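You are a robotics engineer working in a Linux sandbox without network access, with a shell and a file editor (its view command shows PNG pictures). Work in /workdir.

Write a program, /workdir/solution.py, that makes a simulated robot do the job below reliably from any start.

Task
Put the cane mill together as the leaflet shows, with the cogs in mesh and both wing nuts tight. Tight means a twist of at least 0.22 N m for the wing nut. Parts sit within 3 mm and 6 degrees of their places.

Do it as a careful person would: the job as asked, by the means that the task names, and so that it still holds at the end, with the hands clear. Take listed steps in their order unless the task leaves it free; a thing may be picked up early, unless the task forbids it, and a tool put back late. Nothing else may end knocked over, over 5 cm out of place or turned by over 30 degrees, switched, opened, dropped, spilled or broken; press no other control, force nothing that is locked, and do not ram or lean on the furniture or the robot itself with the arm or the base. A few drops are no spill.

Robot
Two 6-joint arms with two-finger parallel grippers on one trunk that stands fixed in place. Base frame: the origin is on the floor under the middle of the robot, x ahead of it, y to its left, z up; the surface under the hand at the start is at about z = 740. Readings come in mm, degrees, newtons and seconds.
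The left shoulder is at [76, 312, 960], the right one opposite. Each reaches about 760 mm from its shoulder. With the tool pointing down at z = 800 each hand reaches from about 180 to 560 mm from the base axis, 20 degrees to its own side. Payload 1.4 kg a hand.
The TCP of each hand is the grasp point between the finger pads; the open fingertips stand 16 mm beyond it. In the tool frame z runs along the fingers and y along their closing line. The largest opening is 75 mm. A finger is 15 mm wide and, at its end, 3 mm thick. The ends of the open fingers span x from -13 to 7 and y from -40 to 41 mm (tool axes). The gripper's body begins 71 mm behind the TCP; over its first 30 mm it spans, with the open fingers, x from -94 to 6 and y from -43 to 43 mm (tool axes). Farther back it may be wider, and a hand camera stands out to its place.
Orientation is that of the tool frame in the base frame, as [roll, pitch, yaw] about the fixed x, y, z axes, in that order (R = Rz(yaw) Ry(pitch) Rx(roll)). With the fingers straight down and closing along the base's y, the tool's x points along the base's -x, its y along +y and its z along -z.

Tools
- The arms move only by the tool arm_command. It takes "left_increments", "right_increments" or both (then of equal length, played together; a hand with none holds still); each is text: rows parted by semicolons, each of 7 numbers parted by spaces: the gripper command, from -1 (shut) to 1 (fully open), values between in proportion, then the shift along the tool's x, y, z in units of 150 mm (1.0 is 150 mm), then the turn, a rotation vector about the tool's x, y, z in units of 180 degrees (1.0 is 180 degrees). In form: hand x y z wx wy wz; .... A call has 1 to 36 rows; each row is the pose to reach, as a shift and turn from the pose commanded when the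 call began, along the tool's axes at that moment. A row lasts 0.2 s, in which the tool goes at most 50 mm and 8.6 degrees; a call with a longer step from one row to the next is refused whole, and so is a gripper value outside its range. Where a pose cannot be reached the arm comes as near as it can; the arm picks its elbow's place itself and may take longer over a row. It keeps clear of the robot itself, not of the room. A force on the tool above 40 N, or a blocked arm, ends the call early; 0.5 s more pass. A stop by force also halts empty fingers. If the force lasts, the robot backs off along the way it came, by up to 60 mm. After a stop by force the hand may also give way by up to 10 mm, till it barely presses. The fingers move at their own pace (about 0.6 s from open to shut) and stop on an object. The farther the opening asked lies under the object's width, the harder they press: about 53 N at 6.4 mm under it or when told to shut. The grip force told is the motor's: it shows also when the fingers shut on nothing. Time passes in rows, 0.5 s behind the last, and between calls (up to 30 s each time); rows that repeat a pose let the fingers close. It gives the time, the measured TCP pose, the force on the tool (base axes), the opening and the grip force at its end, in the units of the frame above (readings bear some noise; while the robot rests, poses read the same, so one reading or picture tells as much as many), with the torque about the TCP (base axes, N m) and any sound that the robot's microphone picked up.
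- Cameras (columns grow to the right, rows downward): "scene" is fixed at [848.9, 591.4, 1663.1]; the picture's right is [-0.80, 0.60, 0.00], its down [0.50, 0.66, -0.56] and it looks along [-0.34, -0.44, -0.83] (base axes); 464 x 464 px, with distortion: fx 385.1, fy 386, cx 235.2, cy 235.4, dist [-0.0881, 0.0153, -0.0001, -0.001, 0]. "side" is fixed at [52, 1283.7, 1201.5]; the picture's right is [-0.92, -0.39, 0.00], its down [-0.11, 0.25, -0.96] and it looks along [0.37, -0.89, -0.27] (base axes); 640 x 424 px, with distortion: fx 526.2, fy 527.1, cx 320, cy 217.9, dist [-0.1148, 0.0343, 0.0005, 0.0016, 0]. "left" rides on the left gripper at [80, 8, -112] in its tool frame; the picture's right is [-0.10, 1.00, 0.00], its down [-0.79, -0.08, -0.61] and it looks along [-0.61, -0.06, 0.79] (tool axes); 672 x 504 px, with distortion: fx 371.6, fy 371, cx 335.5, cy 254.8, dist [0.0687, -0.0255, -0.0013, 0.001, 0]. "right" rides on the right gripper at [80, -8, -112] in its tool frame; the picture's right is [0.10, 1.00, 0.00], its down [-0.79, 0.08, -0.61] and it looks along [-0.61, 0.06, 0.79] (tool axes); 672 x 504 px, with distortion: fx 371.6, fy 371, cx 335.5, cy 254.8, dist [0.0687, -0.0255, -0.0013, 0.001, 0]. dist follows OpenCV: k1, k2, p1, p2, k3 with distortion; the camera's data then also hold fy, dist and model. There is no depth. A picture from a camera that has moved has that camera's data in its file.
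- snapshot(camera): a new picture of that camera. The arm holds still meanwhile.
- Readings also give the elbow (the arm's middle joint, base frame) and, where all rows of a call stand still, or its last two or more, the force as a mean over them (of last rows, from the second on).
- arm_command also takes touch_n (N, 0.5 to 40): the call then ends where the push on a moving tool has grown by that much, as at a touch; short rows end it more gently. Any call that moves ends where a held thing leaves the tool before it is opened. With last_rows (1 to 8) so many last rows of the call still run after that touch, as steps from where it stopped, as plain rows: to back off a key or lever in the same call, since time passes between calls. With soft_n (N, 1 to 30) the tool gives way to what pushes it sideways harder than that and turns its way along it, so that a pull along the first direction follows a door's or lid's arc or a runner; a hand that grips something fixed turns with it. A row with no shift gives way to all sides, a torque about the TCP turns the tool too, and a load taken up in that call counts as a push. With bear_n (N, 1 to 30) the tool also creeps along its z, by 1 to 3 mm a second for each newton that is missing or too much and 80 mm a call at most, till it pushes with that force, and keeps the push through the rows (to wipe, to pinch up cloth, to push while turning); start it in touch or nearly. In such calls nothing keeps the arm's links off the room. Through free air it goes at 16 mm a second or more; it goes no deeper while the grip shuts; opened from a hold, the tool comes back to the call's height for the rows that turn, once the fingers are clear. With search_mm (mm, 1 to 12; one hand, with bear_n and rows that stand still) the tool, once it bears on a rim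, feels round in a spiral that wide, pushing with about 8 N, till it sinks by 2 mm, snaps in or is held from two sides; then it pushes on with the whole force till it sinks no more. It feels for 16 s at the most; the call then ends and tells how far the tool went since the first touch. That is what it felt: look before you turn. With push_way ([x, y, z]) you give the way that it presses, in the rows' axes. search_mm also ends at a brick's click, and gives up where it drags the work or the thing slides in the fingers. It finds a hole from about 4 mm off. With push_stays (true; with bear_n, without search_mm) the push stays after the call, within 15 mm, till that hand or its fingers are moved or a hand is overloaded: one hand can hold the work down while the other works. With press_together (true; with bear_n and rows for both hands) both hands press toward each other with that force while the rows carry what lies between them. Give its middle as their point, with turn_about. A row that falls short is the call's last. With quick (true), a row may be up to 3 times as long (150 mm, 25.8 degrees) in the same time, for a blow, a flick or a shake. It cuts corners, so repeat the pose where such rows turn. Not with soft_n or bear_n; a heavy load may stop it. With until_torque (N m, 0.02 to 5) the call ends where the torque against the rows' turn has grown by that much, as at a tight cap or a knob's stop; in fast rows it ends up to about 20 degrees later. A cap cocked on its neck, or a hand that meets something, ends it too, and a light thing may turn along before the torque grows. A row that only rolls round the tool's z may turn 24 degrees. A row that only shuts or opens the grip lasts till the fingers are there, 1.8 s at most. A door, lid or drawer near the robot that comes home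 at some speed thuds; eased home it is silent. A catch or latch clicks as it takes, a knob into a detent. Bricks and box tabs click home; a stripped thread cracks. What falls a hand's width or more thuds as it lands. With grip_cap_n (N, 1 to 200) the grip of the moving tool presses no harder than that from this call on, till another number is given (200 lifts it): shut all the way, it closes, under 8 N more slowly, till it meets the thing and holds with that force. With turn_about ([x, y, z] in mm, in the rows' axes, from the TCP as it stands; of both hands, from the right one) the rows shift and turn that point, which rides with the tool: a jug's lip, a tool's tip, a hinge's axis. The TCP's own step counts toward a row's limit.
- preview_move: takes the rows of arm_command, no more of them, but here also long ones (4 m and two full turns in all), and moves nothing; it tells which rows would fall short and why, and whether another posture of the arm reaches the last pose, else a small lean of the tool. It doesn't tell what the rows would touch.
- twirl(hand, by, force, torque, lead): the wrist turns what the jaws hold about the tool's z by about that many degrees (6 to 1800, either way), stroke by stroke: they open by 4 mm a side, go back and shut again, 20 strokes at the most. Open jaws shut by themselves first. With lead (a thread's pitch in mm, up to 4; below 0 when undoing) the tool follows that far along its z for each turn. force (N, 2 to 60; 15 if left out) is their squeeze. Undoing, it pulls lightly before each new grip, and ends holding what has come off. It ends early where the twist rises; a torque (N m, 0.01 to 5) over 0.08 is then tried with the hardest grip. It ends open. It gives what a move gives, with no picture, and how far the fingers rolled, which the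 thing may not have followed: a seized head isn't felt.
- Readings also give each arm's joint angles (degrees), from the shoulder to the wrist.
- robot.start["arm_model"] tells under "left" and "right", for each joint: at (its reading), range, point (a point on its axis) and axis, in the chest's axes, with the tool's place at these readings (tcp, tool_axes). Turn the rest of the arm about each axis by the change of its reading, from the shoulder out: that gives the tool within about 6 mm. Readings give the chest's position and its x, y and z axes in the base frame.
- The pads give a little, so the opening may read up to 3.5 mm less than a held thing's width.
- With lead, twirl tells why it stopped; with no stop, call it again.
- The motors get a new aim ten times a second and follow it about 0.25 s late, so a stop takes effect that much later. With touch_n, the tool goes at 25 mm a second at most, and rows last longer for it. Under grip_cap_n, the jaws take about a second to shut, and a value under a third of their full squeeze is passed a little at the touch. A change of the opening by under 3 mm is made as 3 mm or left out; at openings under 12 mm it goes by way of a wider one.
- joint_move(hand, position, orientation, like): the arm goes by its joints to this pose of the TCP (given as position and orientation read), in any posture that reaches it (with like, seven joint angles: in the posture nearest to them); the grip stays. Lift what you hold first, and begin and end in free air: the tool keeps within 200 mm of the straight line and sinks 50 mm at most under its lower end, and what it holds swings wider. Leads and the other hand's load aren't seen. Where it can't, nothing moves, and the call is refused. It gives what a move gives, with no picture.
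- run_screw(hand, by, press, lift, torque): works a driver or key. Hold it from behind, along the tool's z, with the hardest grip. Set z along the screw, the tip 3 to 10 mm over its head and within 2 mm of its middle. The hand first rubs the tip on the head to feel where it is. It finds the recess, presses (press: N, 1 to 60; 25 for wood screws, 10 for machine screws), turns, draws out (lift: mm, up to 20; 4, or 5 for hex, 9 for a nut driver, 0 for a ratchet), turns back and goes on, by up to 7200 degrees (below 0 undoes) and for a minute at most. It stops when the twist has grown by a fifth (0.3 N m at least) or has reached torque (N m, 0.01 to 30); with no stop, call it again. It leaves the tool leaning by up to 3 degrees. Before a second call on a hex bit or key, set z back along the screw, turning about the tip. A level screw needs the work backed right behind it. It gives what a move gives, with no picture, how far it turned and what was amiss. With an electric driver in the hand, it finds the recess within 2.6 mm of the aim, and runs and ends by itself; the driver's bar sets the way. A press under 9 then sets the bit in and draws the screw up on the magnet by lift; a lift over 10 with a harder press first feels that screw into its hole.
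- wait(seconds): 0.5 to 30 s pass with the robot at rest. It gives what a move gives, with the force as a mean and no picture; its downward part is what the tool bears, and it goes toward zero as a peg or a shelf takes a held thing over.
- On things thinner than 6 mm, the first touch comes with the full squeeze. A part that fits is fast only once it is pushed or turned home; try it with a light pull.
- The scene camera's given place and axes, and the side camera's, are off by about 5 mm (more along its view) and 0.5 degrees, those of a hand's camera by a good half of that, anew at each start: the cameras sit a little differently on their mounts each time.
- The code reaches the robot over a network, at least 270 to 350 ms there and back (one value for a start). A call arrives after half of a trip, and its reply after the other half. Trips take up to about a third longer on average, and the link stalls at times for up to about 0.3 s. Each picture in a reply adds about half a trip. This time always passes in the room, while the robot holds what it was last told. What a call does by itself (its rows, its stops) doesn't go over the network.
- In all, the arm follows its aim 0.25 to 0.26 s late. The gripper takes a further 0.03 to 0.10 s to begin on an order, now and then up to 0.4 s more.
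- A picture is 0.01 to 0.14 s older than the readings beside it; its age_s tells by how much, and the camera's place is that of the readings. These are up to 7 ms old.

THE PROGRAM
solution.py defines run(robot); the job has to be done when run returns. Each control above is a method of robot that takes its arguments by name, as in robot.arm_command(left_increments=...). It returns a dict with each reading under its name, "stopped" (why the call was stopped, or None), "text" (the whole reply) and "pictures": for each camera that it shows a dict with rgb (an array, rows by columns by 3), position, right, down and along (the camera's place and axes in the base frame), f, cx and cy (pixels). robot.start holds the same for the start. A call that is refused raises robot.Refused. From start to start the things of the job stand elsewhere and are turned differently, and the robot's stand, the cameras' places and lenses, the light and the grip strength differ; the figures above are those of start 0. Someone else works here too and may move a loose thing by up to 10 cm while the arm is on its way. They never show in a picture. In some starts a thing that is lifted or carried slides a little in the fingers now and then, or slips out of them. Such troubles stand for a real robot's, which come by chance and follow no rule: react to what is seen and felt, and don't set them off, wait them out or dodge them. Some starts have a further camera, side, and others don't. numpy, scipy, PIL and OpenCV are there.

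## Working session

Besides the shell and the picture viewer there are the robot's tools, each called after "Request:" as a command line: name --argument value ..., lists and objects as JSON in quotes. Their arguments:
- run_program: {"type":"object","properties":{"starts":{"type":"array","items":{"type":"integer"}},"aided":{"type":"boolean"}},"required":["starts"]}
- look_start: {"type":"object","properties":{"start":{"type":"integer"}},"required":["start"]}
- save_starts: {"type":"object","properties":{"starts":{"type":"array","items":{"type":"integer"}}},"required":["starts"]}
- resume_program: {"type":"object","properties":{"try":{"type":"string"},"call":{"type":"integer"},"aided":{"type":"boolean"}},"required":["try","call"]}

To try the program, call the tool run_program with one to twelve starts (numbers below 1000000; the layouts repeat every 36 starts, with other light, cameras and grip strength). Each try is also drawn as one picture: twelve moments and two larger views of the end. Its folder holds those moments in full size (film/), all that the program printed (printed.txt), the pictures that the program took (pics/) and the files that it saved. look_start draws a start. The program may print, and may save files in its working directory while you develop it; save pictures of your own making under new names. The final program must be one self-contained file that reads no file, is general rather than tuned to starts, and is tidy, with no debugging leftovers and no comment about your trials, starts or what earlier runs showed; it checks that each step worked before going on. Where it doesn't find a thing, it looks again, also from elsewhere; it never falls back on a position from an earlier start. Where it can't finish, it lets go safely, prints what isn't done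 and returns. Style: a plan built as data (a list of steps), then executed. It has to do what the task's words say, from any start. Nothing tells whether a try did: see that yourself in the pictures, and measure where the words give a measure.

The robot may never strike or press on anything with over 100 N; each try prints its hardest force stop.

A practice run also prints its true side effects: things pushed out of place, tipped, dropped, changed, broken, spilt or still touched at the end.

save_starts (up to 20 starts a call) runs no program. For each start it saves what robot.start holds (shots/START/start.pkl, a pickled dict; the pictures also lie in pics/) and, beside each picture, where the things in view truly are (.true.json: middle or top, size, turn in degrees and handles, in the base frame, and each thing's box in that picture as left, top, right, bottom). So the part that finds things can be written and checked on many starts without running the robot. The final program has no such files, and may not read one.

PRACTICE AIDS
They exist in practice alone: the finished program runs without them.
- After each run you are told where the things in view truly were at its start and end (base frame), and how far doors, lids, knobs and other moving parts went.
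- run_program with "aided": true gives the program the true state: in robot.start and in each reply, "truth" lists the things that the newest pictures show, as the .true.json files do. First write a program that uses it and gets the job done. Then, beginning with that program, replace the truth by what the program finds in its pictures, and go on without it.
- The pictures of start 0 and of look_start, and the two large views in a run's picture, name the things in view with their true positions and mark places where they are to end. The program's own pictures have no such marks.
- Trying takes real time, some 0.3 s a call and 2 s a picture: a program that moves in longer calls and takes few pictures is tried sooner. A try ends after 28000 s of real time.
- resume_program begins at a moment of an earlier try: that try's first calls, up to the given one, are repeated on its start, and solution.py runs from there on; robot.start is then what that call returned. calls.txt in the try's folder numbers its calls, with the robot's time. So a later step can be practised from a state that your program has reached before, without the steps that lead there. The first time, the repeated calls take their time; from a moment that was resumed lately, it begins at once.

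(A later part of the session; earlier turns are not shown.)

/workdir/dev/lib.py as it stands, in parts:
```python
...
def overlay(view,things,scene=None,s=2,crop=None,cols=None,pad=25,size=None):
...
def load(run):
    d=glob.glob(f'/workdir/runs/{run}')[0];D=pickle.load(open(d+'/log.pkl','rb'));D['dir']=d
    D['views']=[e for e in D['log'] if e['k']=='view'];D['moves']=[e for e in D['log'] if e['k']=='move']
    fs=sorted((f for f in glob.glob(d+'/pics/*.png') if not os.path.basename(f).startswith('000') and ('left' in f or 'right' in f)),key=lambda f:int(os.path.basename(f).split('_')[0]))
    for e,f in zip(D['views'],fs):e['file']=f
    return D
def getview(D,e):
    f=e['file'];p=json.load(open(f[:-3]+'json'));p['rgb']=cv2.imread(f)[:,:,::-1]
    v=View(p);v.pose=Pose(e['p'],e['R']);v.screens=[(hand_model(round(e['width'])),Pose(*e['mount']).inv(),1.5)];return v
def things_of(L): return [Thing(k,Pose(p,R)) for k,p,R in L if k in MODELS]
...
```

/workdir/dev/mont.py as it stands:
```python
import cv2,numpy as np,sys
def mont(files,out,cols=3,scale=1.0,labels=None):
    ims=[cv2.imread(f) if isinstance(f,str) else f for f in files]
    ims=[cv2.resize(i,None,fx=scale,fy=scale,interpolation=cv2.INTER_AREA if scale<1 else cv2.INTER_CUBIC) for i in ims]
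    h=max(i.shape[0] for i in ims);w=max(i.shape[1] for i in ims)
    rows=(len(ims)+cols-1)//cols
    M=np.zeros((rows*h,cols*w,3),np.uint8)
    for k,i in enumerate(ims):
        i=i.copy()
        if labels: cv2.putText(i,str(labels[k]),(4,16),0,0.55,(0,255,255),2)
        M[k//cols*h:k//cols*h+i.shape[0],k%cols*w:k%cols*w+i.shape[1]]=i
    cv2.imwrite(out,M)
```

```bash
cd /workdir; cat src/j_grasp.py src/k_put.py src/y_plan.py; cat dev/harness.py dev/x2.py solution.py dev/lg.py dev/vw.py dev/ed.py
```

```text
# ---------------------------------------------------------------------------- taking a thing

TIP, PAD = (0, 0, 9), (-3, 0, 1)        # places between the fingers, in the tool's frame
SQUARE = (0, 90, 180, 270)


class Grip(NamedTuple):
    """A way to hold a thing: its point lies at the pad, across the width."""
    point: tuple
    width: float
    pad: tuple
    headings: tuple = tuple(range(0, 360, 10))      # of the hand, in the thing's frame
    cost: float = 0.0

    def tool(self, heading, pitch):
        """The tool's pose in the thing's frame."""
        R = aimed(heading, pitch)
        return Pose(self.point - R @ self.pad, R)


GRIPS = {
    "bush": [Grip((0, 0, 17), 28, TIP)],
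    "side roller": [Grip((0, 0, 104), 12, PAD)],
    "drive roller": [Grip((0, 0, 106), 12, PAD)],
    "post": [Grip((0, 0, 56), 30, PAD, SQUARE), Grip((0, 0, 68), 30, PAD, SQUARE, 1)],
    "beam": [Grip((x, 0, 11), 44, TIP, (0, 180), abs(x) / 30) for x in (-85, -70, -55, -40, 0, 40, 55, 70, 85)],
    "guide": [Grip((0, 0, 48), 66, PAD, (90, 270)), Grip((0, 0, 48), 14, PAD, (0, 180))],
    "strainer": [Grip((0, 0, 18), 44, TIP), Grip((0, 0, 21), 44, TIP, cost=1)],
    "crank": [Grip((0, 0, 14), 26, TIP, (0, 180)), Grip((0, 0, 22.5), 26, TIP, (90, 270), 2),
              Grip((60, 0, 9), 16, TIP, (0, 180), 3)],
    "grip": [Grip((0, 0, 26), 25, PAD)],
    "wing nut": [Grip((0, 0, 10.5), 16.4, TIP, (0, 180))],
}


class Hold(NamedTuple):
    """A plan for one hand to carry a thing: the tool in the thing's frame, and where the thing goes."""
    cost: float
    arm: Arm
    thing: Thing
    grip: Grip
    tool: Pose
    goal: Pose


def gape(width, spare):
    return min(75.0, width + 2 * spare)


def plan_hold(cell, arm, thing, goal, rise=0.0, let_go=0.0):
    """The best way for this arm to take the thing and lower it from rise to let_go mm over the goal, or None."""
    ends, others = (thing.pose, goal.shifted(UP * let_go)), cell.besides(thing)

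    @functools.lru_cache(None)
    def strain(end, grip, heading, pitch):
        tool = ends[end] @ grip.tool(heading, pitch)
        if abs(tool.R[2, 1]) > 0.12 or tool.R[2, 2] > -0.3 or tool.R[2, 0] > 0.65:
            return np.inf
        *_, lean, roll = unchain(tool.shifted(-arm.shoulder))
        if abs(roll) > HIGHEST[5] + 5:
            return np.inf
        room = min(arm.room(tool.shifted(UP * height)) for height in (0, rise + 18 - let_go if end else 50))
        return np.inf if room < 1 else 30 / (room + 1) + abs(roll) / 40 + abs(lean) / 25 + 2.2 * abs(tool.R[2, 0] / tool.R[2, 2])

    @functools.lru_cache(None)
    def squeeze(end, grip, heading, pitch):
        balls, tool = hand_balls(2 * round(gape(grip.width, 5) / 2), arm.side), grip.tool(heading, pitch)
        if (thing.model.gaps(tool(balls[:, :3])) - balls[:, 3] - 6 * (balls[:, 2] < -60)).min() < 1:
            return np.inf
        postures = [arm.posture_for((ends[end] @ tool).shifted(UP * height)) for height in (0, 12, 25, 45)]
        gap = cell.clearances(arm, postures, others, gape(grip.width, 4 if end else 8), tips=False).min()
        return np.inf if gap < 1.5 else 24 / min(gap, 12) - 2

    ways, period = [], PERIODS.get(thing.kind, 10)
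    for grip, pitch in itertools.product(GRIPS[thing.kind], range(-180, 180, 5)):
        for heading in grip.headings:
            first = grip.cost + strain(0, grip, heading, pitch)
            for spin in range(0, 360, period) if first < np.inf else ():
                cost = first + strain(1, grip, (heading + spin) % 360, pitch)
                ways += [(cost, grip, heading, pitch, spin)] * int(cost < np.inf)
    best, least = None, np.inf
    for cost, grip, heading, pitch, spin in sorted(ways, key=lambda way: way[0]):
        if cost < least:
            cost += squeeze(0, grip, heading, pitch)
        if cost < least:
            cost += squeeze(1, grip, (heading + spin) % 360, pitch)
        if cost < least:
            best, least = Hold(cost, arm, thing, grip, grip.tool(heading, pitch), goal @ upright(0, 0, 0, spin)), cost
    return best


def close_on(arm, goal):
    """From just over it, brings the open fingers to the goal pose."""
    arm.aim(TIP, goal(TIP), 1.5)
    for short in (2.0, 0.3, 0.0):
        if arm.tool(TIP)[2] - goal(TIP)[2] > 1.3:
            arm.sink(TIP, goal(TIP) + UP * short, free=short > 1)


def take(cell, hold):
    """Goes over the thing, looks at it from near, grips it and lifts it."""
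    arm, thing, width = hold.arm, hold.thing, hold.grip.width
    others, spin = cell.besides(thing), thing.kind in PERIODS or thing.pose.tilt > 45

    def over(height):
        return (thing.pose @ hold.tool).shifted(UP * height)

    cell.make_way(arm, [over(0)])
    cell.go(arm, cell.way_out(arm, over(60), gape(width, 14)), opening=gape(width, 14), rest=2)
    support = pin_down(cell.picture(arm), thing, others, 8, 8 * spin)
    if support < 0.3:
        raise Trouble(f"the {thing.kind} is not where it was")
    arm.slide(over(25), opening=gape(width, 8), rest=2)
    fit([cell.picture(arm)], [thing], others, {thing: loose(2, 2, 2, 0.2, 0.2, 2 * spin)}, (4, 3, 2, 1.5, 1, 1))
    arm.slide(over(10), 40, rest=2)
    close_on(arm, over(0))
    grasp = arm.tool.inv() @ thing.pose
    arm.grip(0)
    if abs(arm.width - width + 1) > 3.5:
        raise Trouble(f"the fingers missed the {thing.kind}")
    point = grasp(hold.grip.point)
    if len(hold.grip.headings) <= len(SQUARE):
        grasp = grasp.turned_about(point, turn(np.degrees(np.cross(grasp.R @ hold.tool.R[:, 1], (0, 1, 0)))))
    arm.held, arm.grasp = thing, grasp.shifted((0, -point[1], 0))
    arm.slide(arm.tool.shifted(UP * 48), 40, learn=False)


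# ----------------------------------------------------------------------------- fitting a part

class Step(NamedTuple):
    """One part to be built in."""
    name: str
    kind: str
    place: Pose             # in the bed's frame
    entry: float            # how far over its place it begins to go in
    onto: tuple = ()        # the earlier steps whose parts it has to meet
    rise: float = 0.0       # how far over its place it has to come along, if that is higher
    let_go: float = 0.0     # how far over its place it may be let go


YAW_PLAY = {"post": 2.0, "side roller": 3.0, "drive roller": 1.5, "guide": 0.7, "beam": 0.3, "crank": 1.0}


def shifted_goal(cell, step, goal):
    """The goal, moved along with the parts that the thing has to meet."""
    mouth, parts = goal.p + UP * step.entry, [cell.built[name] for name in step.onto]
    moves = [part.pose @ part.seat.inv() for part in parts] or [Pose()]
    shift = np.mean([move(mouth) - mouth for move in moves], 0) * (1, 1, 0)
    return goal.nudged(np.r_[shift, 0, 0, moves[0].yaw * (step.kind == "crank")])


def receivers(cell, step):
    """The parts that the step has to meet, and how far each may have moved."""
    parts = [cell.built[name] for name in step.onto]
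    return {part: loose(0.5, 0.5, 0.3, *[0.05 if part.kind == "beam" else 0.4] * 2,
                        {"beam": 0.3, "bush": 0}.get(part.kind, 3)) for part in parts}


def lowest_hold(cell, arm, goal, entry):
    """How far over the goal the hand has to let go so that it touches nothing."""
    heights = np.arange(0, entry, 1.0)[:12]
    postures = [arm.posture_for(goal.shifted(UP * height) @ arm.grasp.inv()) for height in heights]
    return heights[np.argmax(np.r_[cell.clearances(arm, postures)[:-1] > 0, True])]


def feel_in(cell, arm, goal, entry, groping):
    """From just over its place, lowers the held thing into it; tells whether it got to the bottom."""
    foot, tool, floor = arm.grasp.p, goal @ arm.grasp.inv(), lowest_hold(cell, arm, goal, entry)
    yaw_within, under = YAW_PLAY.get(arm.held.kind), arm.grasp(arm.grasp.inv().p * (0.6, 0, 0) * (arm.held.kind == "beam"))

    def height():
        return arm.tool(foot)[2] - goal.p[2]

    miss = arm.aim(foot, goal.p + UP * entry, 0.7, *([tool.yaw, yaw_within] if yaw_within else []))
    note("aimed", miss, floor, goal)
    arm.sink(foot, goal.p + UP * (entry - 3))
    note("sunk", goal)
    arm.press(Push(-5 * UP, under))
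    note("pressed", goal)
    if groping and height() > entry - 4.5:
        arm.send([arm.sent] * 2, bear_n=4, search_mm=5, push_way=list(-arm.tool.R[2]))
        note("searched", goal)
    for force in (3, 6):
        if floor + 2 < height() < entry - 4.5:
            arm.slide(tool.shifted(UP * (floor - 2)), 45, push=Push(-force * UP, under), learn=False)
            note("home", goal)
    return height() < min(floor + 4, entry - 4.5)


def let_go(cell, arm, pose):
    """Opens the fingers as far as there is room, and rises till the camera shows the thing."""
    thing, spares = arm.held, (10, 8, 6, 4)
    roomy = [cell.clearances(arm, [arm.posture], opening=gape(arm.width, spare), tips=False)[0] > 3 for spare in spares]
    arm.held, thing.pose = None, pose
    arm.slacken(gape(arm.width, spares[np.argmax(roomy[:-1] + [True])]))
    top = thing.pose(thing.model.corners)[:, 2].max()
    arm.slide(arm.tool.shifted(UP * max(top + 30 - arm.tool.p[2], 25)), 50, rest=2, learn=False)


def bring(cell, arm, step, goal):
    """Carries the held thing to over its goal, with the other hand's camera looking on."""
    thing, rise = arm.held, max(step.rise, step.entry)
    ends = [goal.shifted(UP * height) @ arm.grasp.inv() for height in (rise + 22, 0)]
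    cell.make_way(arm, ends)
    cell.go(arm, cell.way_out(arm, ends[0]), rest=2)
    cell.watch(arm, ends, [Thing(thing.kind, goal.shifted(UP * (step.entry + 10))), *receivers(cell, step)])
    cell.look(arm)
    note("staged", goal)


def put(cell, arm, step, seat):
    """Carries the held thing to its seat, fits it there, lets go and looks how it sits."""
    thing = arm.held

    def over(height):
        return shifted_goal(cell, step, seat).shifted(UP * height) @ arm.grasp.inv()

    bring(cell, arm, step, seat)
    if step.rise or norm((arm.tool.p - over(0).p)[:2]) > 10:
        arm.slide(over(max(step.rise, step.entry) + 12), 30, rest=2, learn=False)
    for count in range(6):
        arm.slide(over(step.entry + 10), 30, rest=2, learn=False)
        cell.look(arm, receivers(cell, step))
        goal = shifted_goal(cell, step, seat)
        note("looked", goal, *[thing.pose.minus(thing.seat) for thing in receivers(cell, step)])
        if feel_in(cell, arm, goal, step.entry, count >= 2):
            break
        arm.slide(over(step.entry + 20), 40, learn=False)
    else:
        raise Trouble(f"the {thing.kind} does not go into its place")
    let_go(cell, arm, goal)
    views = cell.look(arm, {thing: loose(1, 1, 3, 1, 1, 3 * (thing.kind in PERIODS))})
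    thing.seat, cell.built[step.name] = seat, thing
    note("left", thing.pose.minus(goal), *[edge_support([view], thing, cell.things) for view in views])


# ---------------------------------------------------------------------------------- the plan

LEFT, MIDDLE, RIGHT = HOLES
PLAN = [
    Step("strainer", "strainer", upright(*RECESS, -9), 9, let_go=3),
    Step("left lower bush", "bush", upright(LEFT, 0, -11.3), 11.3, let_go=4),
    Step("middle lower bush", "bush", upright(MIDDLE, 0, -11.3), 11.3, let_go=4),
    Step("right lower bush", "bush", upright(RIGHT, 0, -11.3), 11.3, let_go=4),
    Step("right post", "post", upright(RODS[1], 0, 0), 114),
    Step("left post", "post", upright(RODS[0], 0, 0), 114),
    Step("right roller", "side roller", upright(RIGHT, 0, -8, 15), 15, ("right lower bush",)),
    Step("drive roller", "drive roller", upright(MIDDLE, 0, -8), 15, ("middle lower bush",)),
    Step("left roller", "side roller", upright(LEFT, 0, -8, 15), 15, ("left lower bush",)),
    Step("guide", "guide", upright(26, -44, 0), 10),
    Step("beam", "beam", upright(0, 0, 82), 32, rise=56),
    Step("left wing nut", "wing nut", upright(RODS[0], 0, 100), 14),
    Step("right wing nut", "wing nut", upright(RODS[1], 0, 100), 14),
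    Step("right upper bush", "bush", upright(RIGHT, 0, 88.5), 16.5, ("beam", "right roller"), let_go=4),
    Step("middle upper bush", "bush", upright(MIDDLE, 0, 88.5), 49.5, ("drive roller",), let_go=4),
    Step("left upper bush", "bush", upright(LEFT, 0, 88.5), 16.5, ("beam", "left roller"), let_go=4),
    Step("crank", "crank", upright(0, 0, 122), 16, ("drive roller",)),
    Step("grip", "grip", upright(118, 0, 134), 31, ("crank",)),
]


"""logging around the source pieces; exec'd into the solution namespace"""
import time,pickle,traceback,sys
LOG=[];T0=time.time()
_send,_snap=Arm.send,Arm.snapshot
def send(self,commands,opening=None,**o):
    q0=self.posture;r=_send(self,commands,opening,**o)
    p=self.reply;n=self.name
    LOG.append(dict(k='move',arm=n,t=p['t'],rows=len(commands),q0=q0,q=self.posture,sent=self.sent,ways=self.ways.copy(),bias=self.bias.copy(),band=self.band.copy(),width=self.width,held=self.held and self.held.kind,tool=self.tool.p,toolR=self.tool.R,
      force=p.get(n+'_mean force',p[n+'_wrist_force']),moment=p[n+'_moment'],text=[l for l in p['text'].split('\n') if not l.startswith(('left_','right_','chest','t:','left joints','right joints'))],caller=[f.name for f in traceback.extract_stack(limit=5)[:-1]],call=self.robot.n))
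    for k in p:
        if 'reach' in k or 'sound' in k or 'heard' in k: print('!!',k,p[k])
    if r:print('      stopped',r[:90],[v for k,v in p.items() if 'first touch' in k])
    return r
def snapshot(self):
    v=_snap(self)
    for e in [e for e in LOG if 'view' in e][:-20]:freeze(e)
    LOG.append(dict(k='view',arm=self.name,view=v,q=self.posture,width=self.width,call=self.robot.n,t=self.reply['t'],mount=(self.mount.p,self.mount.R),p0=(v.pose.p,v.pose.R),caller=[f.name for f in traceback.extract_stack(limit=5)[:-1]]));return v
def freeze(e):
    v=e.pop('view');e.update(p=v.pose.p,R=v.pose.R,things=getattr(v,'things',None))
Arm.send,Arm.snapshot=send,snapshot
class Counted:
    def __init__(s,r):s.r=r;s.n=0;s.start=r.start;s.Refused=r.Refused
    def __getattr__(s,k):
        f=getattr(s.r,k)
        def g(**a):
            s.n+=1;return f(**a)
        return g
def dump(cell):
    out=[]
    for e in LOG:
        e=dict(e)
        if 'view' in e:freeze(e)
        out.append(e)
    pickle.dump(dict(log=out,arms={n:dict(errors=a.errors) for n,a in cell.arms.items()},things=[(t.kind,t.pose.p,t.pose.R) for t in cell.things],bed=cell.bed and (cell.bed.pose.p,cell.bed.pose.R)),open('log.pkl','wb'))
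    print('real',round(time.time()-T0),'cpu',round(time.process_time()),'MB',__import__('resource').getrusage(0).ru_maxrss//1000)

_fit=fit
def fit(views,things,scene,spreads,reaches,rider=None):
    r=_fit(views,things,scene,spreads,reaches,rider)
    for v in views:
        d=dict(getattr(v,'td',{}));d.update({id(t):(t.kind,t.pose.p,t.pose.R) for t in things});v.td=d;v.things=list(d.values())
    return r
def say(*a):print(*[np.round(x,1) if isinstance(x,(np.ndarray,float,np.floating)) else x for x in a])
def _pk(v):return ('P',v.p,v.R) if isinstance(v,Pose) else v
def _up(v):return Pose(v[1],v[2]) if isinstance(v,tuple) and v and isinstance(v[0],str) and v[0]=='P' else v
def save(cell,name,**more):
    T=cell.things;A={n:{k:_pk(v) for k,v in a.__dict__.items() if k not in('robot','reply','held')}|{'held':T.index(a.held) if a.held else None} for n,a in cell.arms.items()}
    pickle.dump(dict(call=cell.robot.n,built={k:T.index(t) for k,t in cell.built.items()},things=[{k:_pk(v) for k,v in t.__dict__.items() if k!='model' and not isinstance(v,Thing)} for t in T],arms=A,more={k:_pk(v) for k,v in more.items()}),open(f'cp_{name}.pkl','wb'))
def restore(robot,path):
    S=pickle.load(open(glob.glob(path)[0],'rb'));robot=Counted(robot);robot.n=S['call'];c=Cell.__new__(Cell);c.robot=robot;c.dice=np.random.default_rng(1);c.things=[];c.arms={}
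    for d in S['things']:
        t=Thing(d['kind'],None);t.__dict__.update({k:_up(v) for k,v in d.items()});c.things.append(t)
    c.bed=c.things[0];c.built={k:c.things[i] for k,i in S['built'].items()}
    for n,d in S['arms'].items():
        a=c.arms[n]=Arm.__new__(Arm);a.__dict__.update({k:_up(v) for k,v in d.items()});a.robot=robot;a.held=None if d['held'] is None else c.things[d['held']];a.read(robot.start)
    return c,{k:_up(v) for k,v in S['more'].items()}
_print=print
def print(*a):
    with open('notes.txt','a') as f:_print(*a,file=f)
CELL=[]
def note(what,*a):
    cell=CELL[0];B=cell.bed.pose.R;out=[]
    for x in a:
        if isinstance(x,Pose):
            arm=[r for r in cell.arms.values() if r.held][0];d=(arm.tool@arm.grasp).minus(x);out+=[np.r_[d[:3]@B],np.r_[d[3:]@B],'F',np.array(arm.reply[arm.name+'_wrist_force'])]
        elif isinstance(x,np.ndarray):out.append(x)
        elif isinstance(x,tuple):out+=[round(float(y),2) for y in x]
        else:out.append(x)
    say('   ',cell.robot.n,round(max(r.reply['t'] for r in cell.arms.values())),what,*out)
_cinit=Cell.__init__
def cinit(self,robot):_cinit(self,robot);CELL[:]=[self]
Cell.__init__=cinit
_restore=restore
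def restore(robot,path):
    c,M=_restore(robot,path);CELL[:]=[c];return c,M
def guarded(cell,f):
    try:f()
    except Trouble as t:say('TROUBLE',t,cell.robot.n)
    except Exception:print(traceback.format_exc())
    finally:dump(cell)
def start_no():
    import re;m=re.search(r'start(\d+)',os.getcwd());return int(m.group(1)) if m else -1
STEP={s.name:s for s in PLAN}
def choose(cell,step):
    goal=cell.bed.pose@step.place;H=[]
    for t in sorted(cell.loose(step.kind),key=lambda t:t.pose.p[0])[:3]:
        arm=cell.arms['left' if t.pose.p[1]>0 else 'right'];H.append(plan_hold(cell,arm,t,goal,max(step.rise,step.entry),step.let_go))
    return min(filter(None,H),key=lambda h:h.cost,default=None)
def do(cell,name):
    step=STEP[name];h=choose(cell,step);name=name.replace(' ','_');say(name,'cost',h.cost,'lean',(h.goal@h.tool).R[:,2]*10,h.grip.point)
    take(cell,h);note('took',h.arm.width,np.array(h.arm.reply[h.arm.name+'_wrist_force']),h.arm.grasp.inv().p-h.tool.p);save(cell,name+'_held',goal=h.goal)
    put(cell,h.arm,step,h.goal);save(cell,name)
def nut_test(cell):
    arm=cell.arms['right'];grip=GRIPS['wing nut'][0];B=cell.bed.pose;step=Step('nut','wing nut',upright(112,0,108),6)
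    C=[(arm.room(t.pose@grip.tool(h,30))-100*(cell.clearances(arm,[arm.posture_for(t.pose@grip.tool(h,30))],cell.besides(t),32,tips=False)[0]<3),h,t) for t in cell.loose('wing nut') for h in(0,180)]
    _,h,nut=max(C,key=lambda c:c[0]);goal=Pose(B(step.place.p),rot_z(85-h));hold=Hold(0,arm,nut,grip,grip.tool(h,30),goal)
    take(cell,hold);note('took',arm.width);bring(cell,arm,step,goal)
    for k in range(3):
        arm.slide(goal.shifted(UP*16)@arm.grasp.inv(),30,rest=2,learn=False);cell.look(arm);foot=arm.grasp.p;note('looked',goal)
        m=arm.aim(foot,goal.p+UP*6,.7);note('aimed',m,goal);arm.sink(foot,goal.p+UP*3);note('sunk',goal);arm.press(Push(-4*UP,foot));note('pressed',goal)
        cell.look(arm);note('looked',goal)
        if norm((arm.tool(foot)-goal.p)[:2])<2:break
    save(cell,'nut_on',goal=goal)
    def orbit(a,push=Push(),speed=40,dz=0):
        T=arm.tool;n=3+int(abs(a)/speed*5);arm.follow([arm.posture_for(T.turned_about(goal.p,rot_z(a*s)).shifted(UP*dz*s)) for s in eased(n)],push=push,learn=False)
    def see(w):
        nut.pose=Pose(nut.pose.p,nut.pose.R);V=cell.look(arm,{nut:loose(1,1,3,3,3,10)});say('  ',cell.robot.n,w,B.inv()(nut.pose.p),'yaw',nut.pose.yaw,'tilt',nut.pose.tilt,[round(edge_support([v],nut,cell.things)[0],2) for v in V])
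    for k in range(4):
        for a in(-50,-50):orbit(a,Push(-4*UP,foot));note('turned',goal,np.array(arm.reply['right_moment'])*100)
        nut.pose=arm.tool@arm.grasp;arm.held=None;arm.slacken(32);arm.slide(arm.tool.shifted(UP*30),40,rest=2,learn=False);see('free');save(cell,f'nut_{k}',goal=goal)
        if nut.pose.tilt>15:break
        hd=wrap(nut.pose.yaw-30,180)+30;T=Pose(nut.pose.p,rot_z(hd))@grip.tool(0,30)
        if k==3:break
        orbit(wrap(hd-(arm.tool.yaw+180)),speed=60);arm.slide(T.shifted(UP*12),40,rest=2,learn=False);see('over');T=Pose(nut.pose.p,rot_z(wrap(nut.pose.yaw-hd,180)+hd))@grip.tool(0,30);close_on(arm,T)
        arm.grip(0);arm.held=nut;arm.grasp=arm.tool.inv()@nut.pose;foot=arm.grasp.p;note('regripped',arm.width,goal)
        for a in ([-80] if hd>50 else []):orbit(a+50,Push(-2*UP,foot))
exec(open('/workdir/dev/lib.py').read());exec(open('/workdir/dev/harness.py').read());exec(open('/workdir/dev/x2.py').read())
def run(robot):
    cell,M=restore(robot,'/workdir/runs/021_start33/cp_nut_0.pkl');arm=cell.arms['right'];B=cell.bed.pose;nut=min(cell.loose('wing nut'),key=lambda t:norm(t.pose.p-M['goal'].p));END=vec(0,0,15.5)
    def see(w):
        start=nut.pose;V=[cell.picture(a) for a in cell.arms.values()];F=[]
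        for yaw in range(0,180,30):
            nut.pose=Pose(start.p,rot_z(yaw));F.append((search(V,nut,cell.things,np.c_[loose(1.5,1.5,4,0,0,16)],(6,4,2)),nut.pose))
        nut.pose=max(F,key=lambda f:f[0])[1]
        V=cell.look(arm,{nut:loose(1,1,3,.5,.5,5)});say('  ',cell.robot.n,w,B.inv()(nut.pose.p),'yaw',nut.pose.yaw,'tilt',nut.pose.tilt,[round(float(edge_support([v],nut,cell.things)[0]),2) for v in V])
    def f():
        R=aimed(26,28)
        def at(a,h):return Pose(B((112,0,0))*(1,1,0)+UP*nut.pose.p[2]+rot_z(a)@vec(17,0,h)-R@END,R)
        arm.travel([arm.posture_for(at(nut.pose.yaw+90,45))],opening=24,rest=2);see('first')
        for turns in (1,2,2,2,2):
            a=nut.pose.yaw+90;arm.slide(at(a,30),40,opening=0,rest=3);arm.slide(at(a,11),30,learn=False);say('    in',arm.tool.p-at(a,11).p)
            for k in range(turns*2):
                arm.follow([arm.posture_for(at(a-180*(k+(i+1)/8),11)) for i in range(8)],learn=False,rest=0);say('    half',arm.tool.p-at(a-180*(k+1),11).p,np.array(arm.reply['right_wrist_force']),arm.reply.get('heard'))
            arm.slide(at(a+20,11),30,learn=False);arm.slide(at(a+20,40),40,learn=False);arm.slide(at(0,42).shifted((-17,0,0)),40,opening=40,rest=2);see(turns);save(cell,f'spun{cell.robot.n}',**M)
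    guarded(cell,f)
from lib import *
D=load(sys.argv[1]);a,b=int(sys.argv[2]),int(sys.argv[3]);B=Pose(*D['bed'])
np.set_printoptions(precision=1)
for e in D['log']:
    if a<=e['call']<=b:
        if e['k']=='view':print(e['call'],'view',os.path.basename(e['file']),e['caller'][-2:])
        else:print(e['call'],round(e['t']),e['arm'][0],e['caller'][-2:],e['rows'],'at',B.inv()(e['tool']),'w',e['width'],'lead',e['sent']-e['q'],'bias',e['bias'],'F',np.array(e['force']),*[t[:60] for t in e['text']])
from lib import *
D=load(sys.argv[1]);calls=[int(c) for c in sys.argv[2].split(',')];size=int(sys.argv[3]) if len(sys.argv)>3 else 448;ims=[]
for c in calls:
    e=min(D['views'],key=lambda e:abs(e['call']-c));v=getview(D,e);T=things_of(e['things'] or [])
    im=overlay(v,T,s=size/672) if T and len(sys.argv)<5 else cv2.resize(v.rgb[:,:,::-1],None,fx=size/672,fy=size/672,interpolation=cv2.INTER_AREA);cv2.putText(im,str(e['call']),(4,16),0,.5,(0,255,255),1);ims.append(im)
n=max(1,1400//size);ims+=[0*ims[0]]*(-len(ims)%n if len(ims)>n else 0)
cv2.imwrite('m0.png',np.vstack([np.hstack(ims[i:i+n]) for i in range(0,len(ims),n)]))
import os;os.chdir('/workdir')
def sub(f,a,b,n=1):
    s=open(f).read();assert s.count(a)>=1,(f,a);open(f,'w').write(s.replace(a,b,n))
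def between(f,a,b,new):
    s=open(f).read();i=s.index(a);j=s.index(b,i) if b else len(s);open(f,'w').write(s[:i]+new+s[j:])
```

```bash
cd /workdir; cat dev/lib.py; ls runs/022_start33 runs/022_start33/pics | head -80; cat runs/022_start33/notes.txt; cat runs/022_start33/printed.txt | head; cd dev; python lg.py 022_start33 0 200 | cut -c1-260 | head -70
```

```text
"""loads the source pieces as one namespace"""
import glob,sys,os
os.environ.setdefault('OPENBLAS_NUM_THREADS','1')
for _f in sorted(glob.glob('/workdir/src/[a-y]_*.py')): exec(compile(open(_f).read(),_f,'exec'),globals())
sys.path.insert(0,'/workdir/dev')
import pickle
from mont import mont
np.set_printoptions(suppress=True,linewidth=200,precision=2)
def overlay(view,things,scene=None,s=2,crop=None,cols=None,pad=25,size=None):
    allp=[]
    for t in things:
        p,tn,w=visible_edges(view,t,scene or things)
        allp.append(view.project(t.pose(p))[0])
    if crop=='auto':
        a=np.vstack(allp) if sum(map(len,allp)) else np.array([[300,200.]]);c=(a.min(0)+a.max(0))/2;r=(a.max(0)-a.min(0)).max()/2+pad;crop=(c[0]-r,c[1]-r,c[0]+r,c[1]+r)
    x0,y0,x1,y1=crop or (0,0,*view.size)
    if size: s=size/(x1-x0)
    M=np.array([[s,0,-x0*s],[0,s,-y0*s]],float)
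    im=cv2.warpAffine(np.ascontiguousarray(view.rgb[:,:,::-1]),M,(int(round((x1-x0)*s)),int(round((y1-y0)*s))),flags=cv2.INTER_CUBIC)
    for k,uv in enumerate(allp):
        for u in uv: cv2.circle(im,tuple(int(v) for v in (u-[x0,y0])*s*16),16,(cols or [(255,0,255),(255,255,0),(0,255,255)])[k%len(cols or 'abc')],-1,cv2.LINE_AA,4)
    return im
def dimfit(views,build,D,free,cams=None,reaches=(4,3,2,1.5,1,1,.8,.8),prior=3.0,camsig=(1,.2),verbose=True,poses=None):
    """build(D)->list of things (or build(D,i) per view); fits D[free] and camera poses"""
    P0=[v.pose for v in views];D0=dict(D);n=len(free);nc=len(views) if cams else 0
    for reach in reaches:
        T=build(D);Td=[build({**D,k:D[k]+1e-3}) for k in free]
        H=np.zeros((n+6*nc,)*2);g=np.zeros(n+6*nc);res=[]
        for i,v in enumerate(views):
            Ti=T[i] if isinstance(T[0],list) else T;Tdi=[x[i] if isinstance(T[0],list) else x for x in Td]
            for j,t in enumerate(Ti):
                if getattr(t,'passive',False):continue
                p,tn,w=t.model.edges(t.pose.inv()(v.pose.p));k=w>0;P=t.pose(p);k[k]=v.shows(P[k],Ti)
                if k.sum()<3:continue
                uv,nn,off,conf=match_edges(v,P[k],tn[k]@t.pose.R.T,reach);sl=edge_slopes(v,P[k],nn)
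                J=np.zeros((k.sum(),n+6*nc))
                for a,x in enumerate(Tdi):
                    p2=x[j].pose(x[j].model.edges(x[j].pose.inv()(v.pose.p))[0])
                    if len(p2)==len(P):
                        d=(p2[k]-P[k])/1e-3
                        if len(d) and abs(d).max()<20:J[:,a]=(d*sl).sum(1)
                if cams:J[:,n+6*i:n+6*i+6]=-step_slopes(sl,P[k],v.pose.p)
                W=w[k]*conf/(1+(off/(0.5*reach))**2)**2/0.5**2
                H+=J.T@(J*W[:,None]);g+=J.T@(W*off);res.append(off[conf>.5])
        pw=np.r_[np.full(n,prior**-2.),np.tile([camsig[0]**-2.]*3+[camsig[1]**-2.]*3,nc)]
        e=np.r_[[D[k]-D0[k] for k in free],np.ravel([v.pose.minus(p) for v,p in zip(views,P0)][:nc])]
        H+=np.diag(pw);d=np.linalg.solve(H,g-pw*e)
        for a,k in enumerate(free):D[k]+=d[a]
        for i in range(nc):views[i].pose=views[i].pose.nudged(d[n+6*i:n+6*i+6])
    sd=np.sqrt(np.diag(np.linalg.inv(H)))
    if verbose:print('med|res|',np.median(abs(np.concatenate(res))).round(3),' '.join(f'{k}={D[k]:.2f}({s:.2f})' for k,s in zip(free,sd)))
    return D
import json
def load(run):
    d=glob.glob(f'/workdir/runs/{run}')[0];D=pickle.load(open(d+'/log.pkl','rb'));D['dir']=d
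    D['views']=[e for e in D['log'] if e['k']=='view'];D['moves']=[e for e in D['log'] if e['k']=='move']
    fs=sorted((f for f in glob.glob(d+'/pics/*.png') if not os.path.basename(f).startswith('000') and ('left' in f or 'right' in f)),key=lambda f:int(os.path.basename(f).split('_')[0]))
    for e,f in zip(D['views'],fs):e['file']=f
    return D
def getview(D,e):
    f=e['file'];p=json.load(open(f[:-3]+'json'));p['rgb']=cv2.imread(f)[:,:,::-1]
    v=View(p);v.pose=Pose(e['p'],e['R']);v.screens=[(hand_model(round(e['width'])),Pose(*e['mount']).inv(),1.5)];return v
def things_of(L): return [Thing(k,Pose(p,R)) for k,p,R in L if k in MODELS]
NAMES={'brass bush':'bush','long drive roller':'drive roller','side roller':'side roller','mill post':'post','green top beam':'beam','cane guide':'guide','juice strainer':'strainer','red crank':'crank','crank grip':'grip'}
def truth(s,bed=None):
    T=json.load(open(f'/workdir/shots/{s%36}/pics/000_scene.true.json'));T=T.get('things',T);out=[]
    W=(bed@upright(520,40,774,-90).inv()) if bed else Pose()
    for t in T:
        k=NAMES[t['name']];p=upright(*t['centre'][:2],t['foot_top_z'][0],t['yaw'])
        if k=='crank':p=p@upright(-57.5,0,0)
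        out.append(Thing(k,W@p))
    R=[t for t in out if t.kind=='drive roller']
    if R: out.append(Thing('rack',R[0].pose@upright(0,0,-6,90)))
    return out
def survey_views(D):
    V=[]
    for e in D['views']:
        v=getview(D,e)
        if abs(v.on_level([[336,120]],774)[0][1])>220:V.append(v)
    return V
runs/022_start33:
calls.txt
cp_spun108.pkl
cp_spun121.pkl
cp_spun134.pkl
cp_spun82.pkl
cp_spun95.pkl
film
film.png
log.pkl
notes.txt
pics
printed.txt
solution.py

runs/022_start33/pics:
086_left.json
086_left.png
088_left.json
088_left.png
090_right.json
090_right.png
091_right.json
091_right.png
092_left.json
092_left.png
101_left.json
101_left.png
102_right.json
102_right.png
103_right.json
103_right.png
105_left.json
105_left.png
117_left.json
117_left.png
118_right.json
118_right.png
119_right.json
119_right.png
120_left.json
120_left.png
131_left.json
131_left.png
132_right.json
132_right.png
133_right.json
133_right.png
135_left.json
135_left.png
146_left.json
146_left.png
147_right.json
147_right.png
148_right.json
148_right.png
149_left.json
149_left.png
161_left.json
161_left.png
162_right.json
162_right.png
163_right.json
163_right.png
164_left.json
164_left.png
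   71 first [113.1  -2.1 109.3] yaw 166.7 tilt 0.1 [0.62, 0.37]
    in [-1.2  1.1  1. ]
    half [-12.8 -14.9  -4.8] [-5.4 -3.8 -0.6] None
    half [-1.8  2.  -0.1] [3.  1.  1.4] None
   82 1 [112.2  -0.4 106.9] yaw 158.8 tilt 0.2 [0.67, 0.59]
    in [-0.   1.   2.2]
    half [-15.1  -8.7  -3.4] [-6.1 -2.5  0.8] None
    half [-1.2  4.2  0.9] [3.7 0.9 0.3] None
    half [-10.7  -2.8  -1.6] [-6.  -2.8 -0.2] None
    half [-1.9  7.4  2.2] [3.5 2.1 1.1] None
   95 2 [112.1  -0.2 106.5] yaw 63.9 tilt 0.0 [0.62, 0.66]
    in [-1.   0.3 -1.7]
    half [-2.3 18.3  0.7] [2.9 5.6 0.6] None
    half [ 2.4 -1.7  0.4] [-2.7 -2.3 -1. ] None
    half [-0.5 15.9  1.9] [3.1 4.8 0.2] None
    half [  0.3 -14.5  -0.7] [-3.5 -4.5  0.1] None
   108 2 [112.2   0.  106.2] yaw 11.7 tilt 0.1 [0.58, 0.56]
    in [-0.1  0.6  0. ]
    half [2.3 6.  3. ] [3.6 1.4 0.1] None
    half [ -3.8 -16.9  -1.7] [-4.9 -3.8 -0.1] None
    half [-2.7  2.  -0.9] [ 3.5  2.2 -0.1] None
    half [-10.2 -18.   -1. ] [-5.4 -4.8  2.5] None
   121 2 [112.1  -0.  106.1] yaw 172.7 tilt 0.0 [0.62, 0.56]
    in [ 1.5 -0.   2.3]
    half [-12.6 -16.   -1.8] [-4.6 -3.8  0. ] None
    half [0.1 0.7 0.5] [3.3 0.6 0.5] None
    half [-12.8 -12.6  -2.7] [-6.4 -3.8  0.5] None
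    half [-1.8  1.7 -0.5] [4.3 1.3 0.3] None
   134 2 [112.1  -0.2 106. ] yaw 131.9 tilt 0.1 [0.61, 0.57]
real 290 cpu 7 MB 231
67 175 r ['travel', 'follow'] 12 at [ 98.6  -2.9 163.6] w 23.8 lead [-0.3 -2.   0.7 -0.9 -0.7 -0.5] bias [ 0.  -0.3  0.1 -0.3 -0.  -0. ] F [2.9 2.  0.1]
68 view 086_left.png ['see', 'picture']
69 view 088_left.png ['see', 'picture']
70 view 090_right.png ['look', 'picture']
71 view 091_right.png ['look', 'picture']
72 181 r ['slide', 'follow'] 9 at [131.4  -9.9 152.4] w 0.0 lead [-0.2 -1.8  0.8 -0.8 -0.5 -0.6] bias [ 0.  -0.4  0.1 -0.3  0.   0. ] F [3.7 1.5 0.4]
73 183 r ['slide', 'follow'] 5 at [130.8 -11.5 135. ] w 0.0 lead [ 0.1  1.1  0.6 -0.9  0.7  0.4] bias [ 0.  -0.4  0.2 -0.3  0.1  0. ] F [-0.5 -0.2  0.5]
74 185 r ['f', 'follow'] 8 at [113.7 -15.4 129.2] w 0.0 lead [ 0.1  1.4 -1.2 -3.4 -2.  -0.4] bias [ 0.  -0.4  0.2 -0.3  0.1  0. ] F [-5.4 -3.8 -0.6]
75 188 r ['f', 'follow'] 8 at [129.9 -12.1 133.9] w 0.0 lead [ 0.2 -1.6  0.5 -0.9  1.1  0.3] bias [ 0.  -0.4  0.2 -0.3  0.1  0. ] F [3.  1.  1.4]
76 190 r ['slide', 'follow'] 4 at [133.   -3.9 133.6] w 0.0 lead [-0.2  1.1 -0.8  0.7  0.6 -0.6] bias [ 0.  -0.4  0.2 -0.3  0.1  0. ] F [-2.7 -1.4 -0.3]
77 192 r ['slide', 'follow'] 6 at [132.6  -4.  160.4] w 0.0 lead [-0.2 -1.7 -1.   0.9 -0.7 -0.6] bias [ 0.  -0.4  0.2 -0.3  0.1  0. ] F [-0.2  0.6 -1.5]
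78 194 r ['slide', 'follow'] 5 at [114.7  -6.6 164.9] w 40.0 lead [ 0.3  1.1 -0.6  0.5  0.9  0.6] bias [ 0.  -0.4  0.2 -0.3  0.1  0. ] F [-3.3 -1.9 -1.1]
79 view 092_left.png ['see', 'picture']
80 view 101_left.png ['see', 'picture']
81 view 102_right.png ['look', 'picture']
82 view 103_right.png ['look', 'picture']
83 199 r ['slide', 'follow'] 7 at [130.5 -12.2 151.1] w 0.0 lead [-0.3 -1.7  0.6 -0.6 -0.7 -0.6] bias [ 0.  -0.4  0.1 -0.3  0.1  0. ] F [3.1 1.7 0.3]
84 201 r ['slide', 'follow'] 5 at [130.1 -12.5 133.8] w 0.0 lead [-0.4  1.2  0.7 -0.7 -0.6 -0.6] bias [ 0.  -0.4  0.1 -0.2  0.1  0. ] F [-0.4  0.8  1. ]
85 204 r ['f', 'follow'] 8 at [108.3 -15.6 128.2] w 0.0 lead [-0.3  1.7 -1.4 -3.2 -1.  -0.8] bias [ 0.  -0.4  0.1 -0.2  0.1  0. ] F [-6.1 -2.5  0.8]
86 206 r ['f', 'follow'] 8 at [127.1 -13.7 132.5] w 0.0 lead [ 0.1 -1.7  0.9 -0.8  1.5  0.2] bias [ 0.  -0.4  0.1 -0.2  0.1  0. ] F [3.7 0.9 0.3]
87 209 r ['f', 'follow'] 8 at [102.3 -11.2 130. ] w 0.0 lead [-0.5  1.6 -1.3 -1.6 -0.4 -0.7] bias [ 0.  -0.4  0.1 -0.2  0.1  0. ] F [-6.  -2.8 -0.2]
88 211 r ['f', 'follow'] 8 at [123.8 -14.4 133.8] w 0.0 lead [-0.1 -1.5  0.6 -0.3  2.2  0.2] bias [ 0.  -0.4  0.1 -0.2  0.1  0. ] F [3.5 2.1 1.1]
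89 213 r ['slide', 'follow'] 4 at [125.3 -13.5 132.4] w 0.0 lead [-1.   1.5 -1.  -0.   1.8 -1.2] bias [ 0.  -0.4  0.1 -0.2  0.1  0. ] F [-5.5 -0.3 -0.4]
90 215 r ['slide', 'follow'] 6 at [132.7  -7.5 159.1] w 0.0 lead [-0.3 -1.6 -1.   0.6  0.7 -0.7] bias [ 0.  -0.4  0.1 -0.2  0.1  0. ] F [-0.3 -0.4 -1.3]
91 217 r ['slide', 'follow'] 5 at [115.5  -7.7 161.9] w 40.0 lead [ 0.3  1.3 -1.1  0.6  0.8  0.6] bias [ 0.  -0.4  0.1 -0.2  0.1  0. ] F [-3.  -1.7 -1.4]
92 view 105_left.png ['see', 'picture']
93 view 117_left.png ['see', 'picture']
94 view 118_right.png ['look', 'picture']
95 view 119_right.png ['look', 'picture']
96 223 r ['slide', 'follow'] 7 at [108.8 -21.5 150.6] w 0.0 lead [ 0.4 -1.7  0.7 -0.8  0.8  0.7] bias [ 0.  -0.3 -0.  -0.1  0.1  0. ] F [3.2 1.4 0.6]
97 225 r ['slide', 'follow'] 5 at [107.7 -22.8 129.5] w 0.0 lead [ 0.3  0.9  0.8 -1.  -0.5  0.4] bias [ 0.  -0.3 -0.  -0.2  0.1  0. ] F [ 0.2 -0.6  1.4]
98 227 r ['f', 'follow'] 8 at [104.3   6.3 131.9] w 0.0 lead [-1.3 -2.   0.8  0.6  1.9 -1.4] bias [ 0.  -0.3 -0.  -0.2  0.1  0. ] F [2.9 5.6 0.6]
99 230 r ['f', 'follow'] 8 at [109.6 -19.4 131.5] w 0.0 lead [ 0.3  1.2 -1.   1.1 -0.2  0.4] bias [ 0.  -0.3 -0.  -0.2  0.1  0. ] F [-2.7 -2.3 -1. ]
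100 232 r ['f', 'follow'] 8 at [106.6   8.2 133. ] w 0.0 lead [-1.2 -1.7  0.5  1.   1.4 -1.1] bias [ 0.  -0.3 -0.  -0.2  0.1  0. ] F [3.1 4.8 0.2]
101 235 r ['f', 'follow'] 8 at [122.4 -21.4 130.4] w 0.0 lead [ 1.1  1.6 -1.3 -0.5 -1.2  1.2] bias [ 0.  -0.3 -0.  -0.2  0.1  0. ] F [-3.5 -4.5  0.1]
102 237 r ['slide', 'follow'] 4 at [122.7 -21.3 131.6] w 0.0 lead [ 0.6 -1.6  0.7 -1.4 -3.   0.6] bias [ 0.  -0.3 -0.  -0.2  0.1  0. ] F [ 3.8 -0.6  0.5]
103 239 r ['slide', 'follow'] 6 at [114.2 -23.2 160.1] w 0.0 lead [ 0.3 -1.5 -1.1  0.8 -0.8 -0.6] bias [ 0.  -0.3 -0.  -0.2  0.1  0. ] F [ 0.   1.1 -1.8]
104 241 r ['slide', 'follow'] 5 at [115.7  -6.8 161.1] w 40.0 lead [-0.2  1.2 -1.1  0.8 -0.6 -0.7] bias [ 0.  -0.3 -0.  -0.2  0.1  0. ] F [-3.  -1.5 -0.9]
105 view 120_left.png ['see', 'picture']
106 view 131_left.png ['see', 'picture']
107 view 132_right.png ['look', 'picture']
108 view 133_right.png ['look', 'picture']
109 246 r ['slide', 'follow'] 7 at [ 99.6 -10.8 147.3] w 0.0 lead [ 0.3  0.9 -0.9 -0.9  0.7  0.7] bias [ 0.  -0.3 -0.1 -0.1  0.1  0. ] F [-2.7 -1.8 -0.7]
110 248 r ['slide', 'follow'] 5 at [ 98.  -10.2 131. ] w 0.0 lead [ 0.3  1.   0.7 -0.8 -0.6  0.5] bias [ 0.  -0.3 -0.1 -0.1  0.1  0. ] F [-0.3 -0.6  1.6]
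111 251 r ['f', 'follow'] 8 at [125.8  -0.6 133.9] w 0.0 lead [-0.2 -1.8  1.2 -0.3  1.  -0.7] bias [ 0.  -0.3 -0.1 -0.1  0.1  0. ] F [3.6 1.4 0.1]
112 253 r ['f', 'follow'] 8 at [115.6 -13.7 129.3] w 0.0 lead [ 0.7  1.3 -1.1 -2.  -2.3 -0.1] bias [ 0.  -0.3 -0.1 -0.1  0.1  0. ] F [-4.9 -3.8 -0.1]
113 256 r ['f', 'follow'] 8 at [129.9  -5.5 130. ] w 0.0 lead [-0.2 -1.7  0.4 -1.   0.7 -0.7] bias [ 0.  -0.3 -0.1 -0.1  0.1  0. ] F [ 3.5  2.2 -0.1]
114 258 r ['f', 'follow'] 8 at [116.7 -20.1 129.9] w 0.0 lead [ 0.4  1.6 -1.1 -3.6 -2.4 -0.2] bias [ 0.  -0.3 -0.1 -0.1  0.1  0. ] F [-5.4 -4.8  2.5]
115 260 r ['slide', 'follow'] 5 at [116.1 -20.5 131.3] w 0.0 lead [ 1.  -1.5  1.  -4.1 -2.4  0.9] bias [ 0.  -0.3 -0.1 -0.1  0.1  0. ] F [ 1.8 -1.5  1.5]
116 262 r ['slide', 'follow'] 6 at [100.7 -15.  161.2] w 0.0 lead [ 0.3 -1.6 -0.9  0.7 -0.9  0.4] bias [ 0.  -0.3 -0.1 -0.1  0.1  0. ] F [ 1.2 -0.5 -0.8]
117 264 r ['slide', 'follow'] 5 at [115.   -6.5 163.2] w 40.0 lead [-0.3  1.3 -1.1  0.8 -0.6 -0.7] bias [ 0.  -0.3 -0.1 -0.1  0.1  0. ] F [-3.5 -1.6 -0.7]
118 view 135_left.png ['see', 'picture']
119 view 146_left.png ['see', 'picture']
120 view 147_right.png ['look', 'picture']
121 view 148_right.png ['look', 'picture']
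122 270 r ['slide', 'follow'] 7 at [131.6  -8.5 150.2] w 0.0 lead [-0.3 -1.7  0.7 -0.9 -0.6 -0.7] bias [ 0.  -0.3 -0.2 -0.1  0.1 -0. ] F [2.7 1.8 0.4]
123 272 r ['slide', 'follow'] 5 at [132.2  -7.  133.2] w 0.0 lead [-0.3  1.2  0.8 -0.7  0.7 -0.5] bias [ 0.  -0.3 -0.2 -0.1  0.1 -0. ] F [0.  0.6 1.2]
124 274 r ['f', 'follow'] 8 at [114.6 -17.  129. ] w 0.0 lead [ 0.2  1.7 -1.3 -3.7 -1.9 -0.2] bias [ 0.  -0.3 -0.2 -0.1  0.1 -0. ] F [-4.6 -3.8  0. ]
125 277 r ['f', 'follow'] 8 at [131.5  -8.4 131.3] w 0.0 lead [ 0.3 -2.   1.3 -1.5  0.8  0.5] bias [ 0.  -0.3 -0.2 -0.1  0.1 -0. ] F [3.3 0.6 0.5]
126 279 r ['f', 'follow'] 8 at [111.1 -17.2 128.1] w 0.0 lead [-0.   1.6 -1.5 -3.2 -1.7 -0.4] bias [ 0.  -0.3 -0.2 -0.1  0.1 -0. ] F [-6.4 -3.8  0.5]
127 282 r ['f', 'follow'] 8 at [130.5 -10.3 130.3] w 0.0 lead [ 0.1 -1.7  0.7 -1.1  0.9  0.6] bias [ 0.  -0.3 -0.2 -0.1  0.1 -0. ] F [4.3 1.3 0.3]
128 284 r ['slide', 'follow'] 4 at [130.2  -3.  132.7] w 0.0 lead [-0.5  1.2 -0.9  0.6 -0.7 -0.8] bias [ 0.  -0.3 -0.2 -0.1  0.1 -0. ] F [-4.  -1.2 -0.4]
129 286 r ['slide', 'follow'] 6 at [131.2  -1.9 161. ] w 0.0 lead [-0.3 -1.4 -1.4  1.2 -0.6 -0.6] bias [ 0.  -0.3 -0.2 -0.1  0.1 -0. ] F [ 0.1  0.4 -1.9]
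130 288 r ['slide', 'follow'] 5 at [113.8  -6.2 163.3] w 40.0 lead [ 0.2  1.3 -1.1  0.9  0.7  0.4] bias [ 0.  -0.3 -0.2 -0.1  0.1 -0. ] F [-3.1 -1.8 -1. ]
131 view 149_left.png ['see', 'picture']
132 view 161_left.png ['see', 'picture']
133 view 162_right.png ['look', 'picture']
134 view 163_right.png ['look', 'picture']
```

View /workdir/start0/pics/000_scene.png

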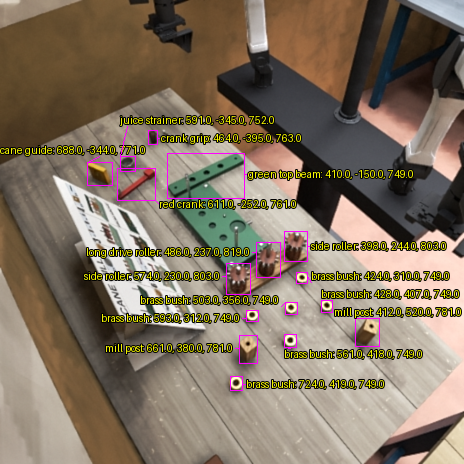

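```bash
cd /workdir/dev; python - <<'E'
from lib import *
D=load('022_start33')
ims=[]
for c in (70,71,81,82,94,95,107,108,120,121,133,134):
    e=[e for e in D['views'] if e['call']==c][0];v=getview(D,e);T=[t for t in things_of(e['things']) if t.kind=='wing nut']
    ims.append(overlay(v,T,crop='auto',size=230,pad=14))
cv2.imwrite('m0.png',np.vstack([np.hstack(ims[0::2]),np.hstack(ims[1::2])]))
E
```

```text
(no output)
```

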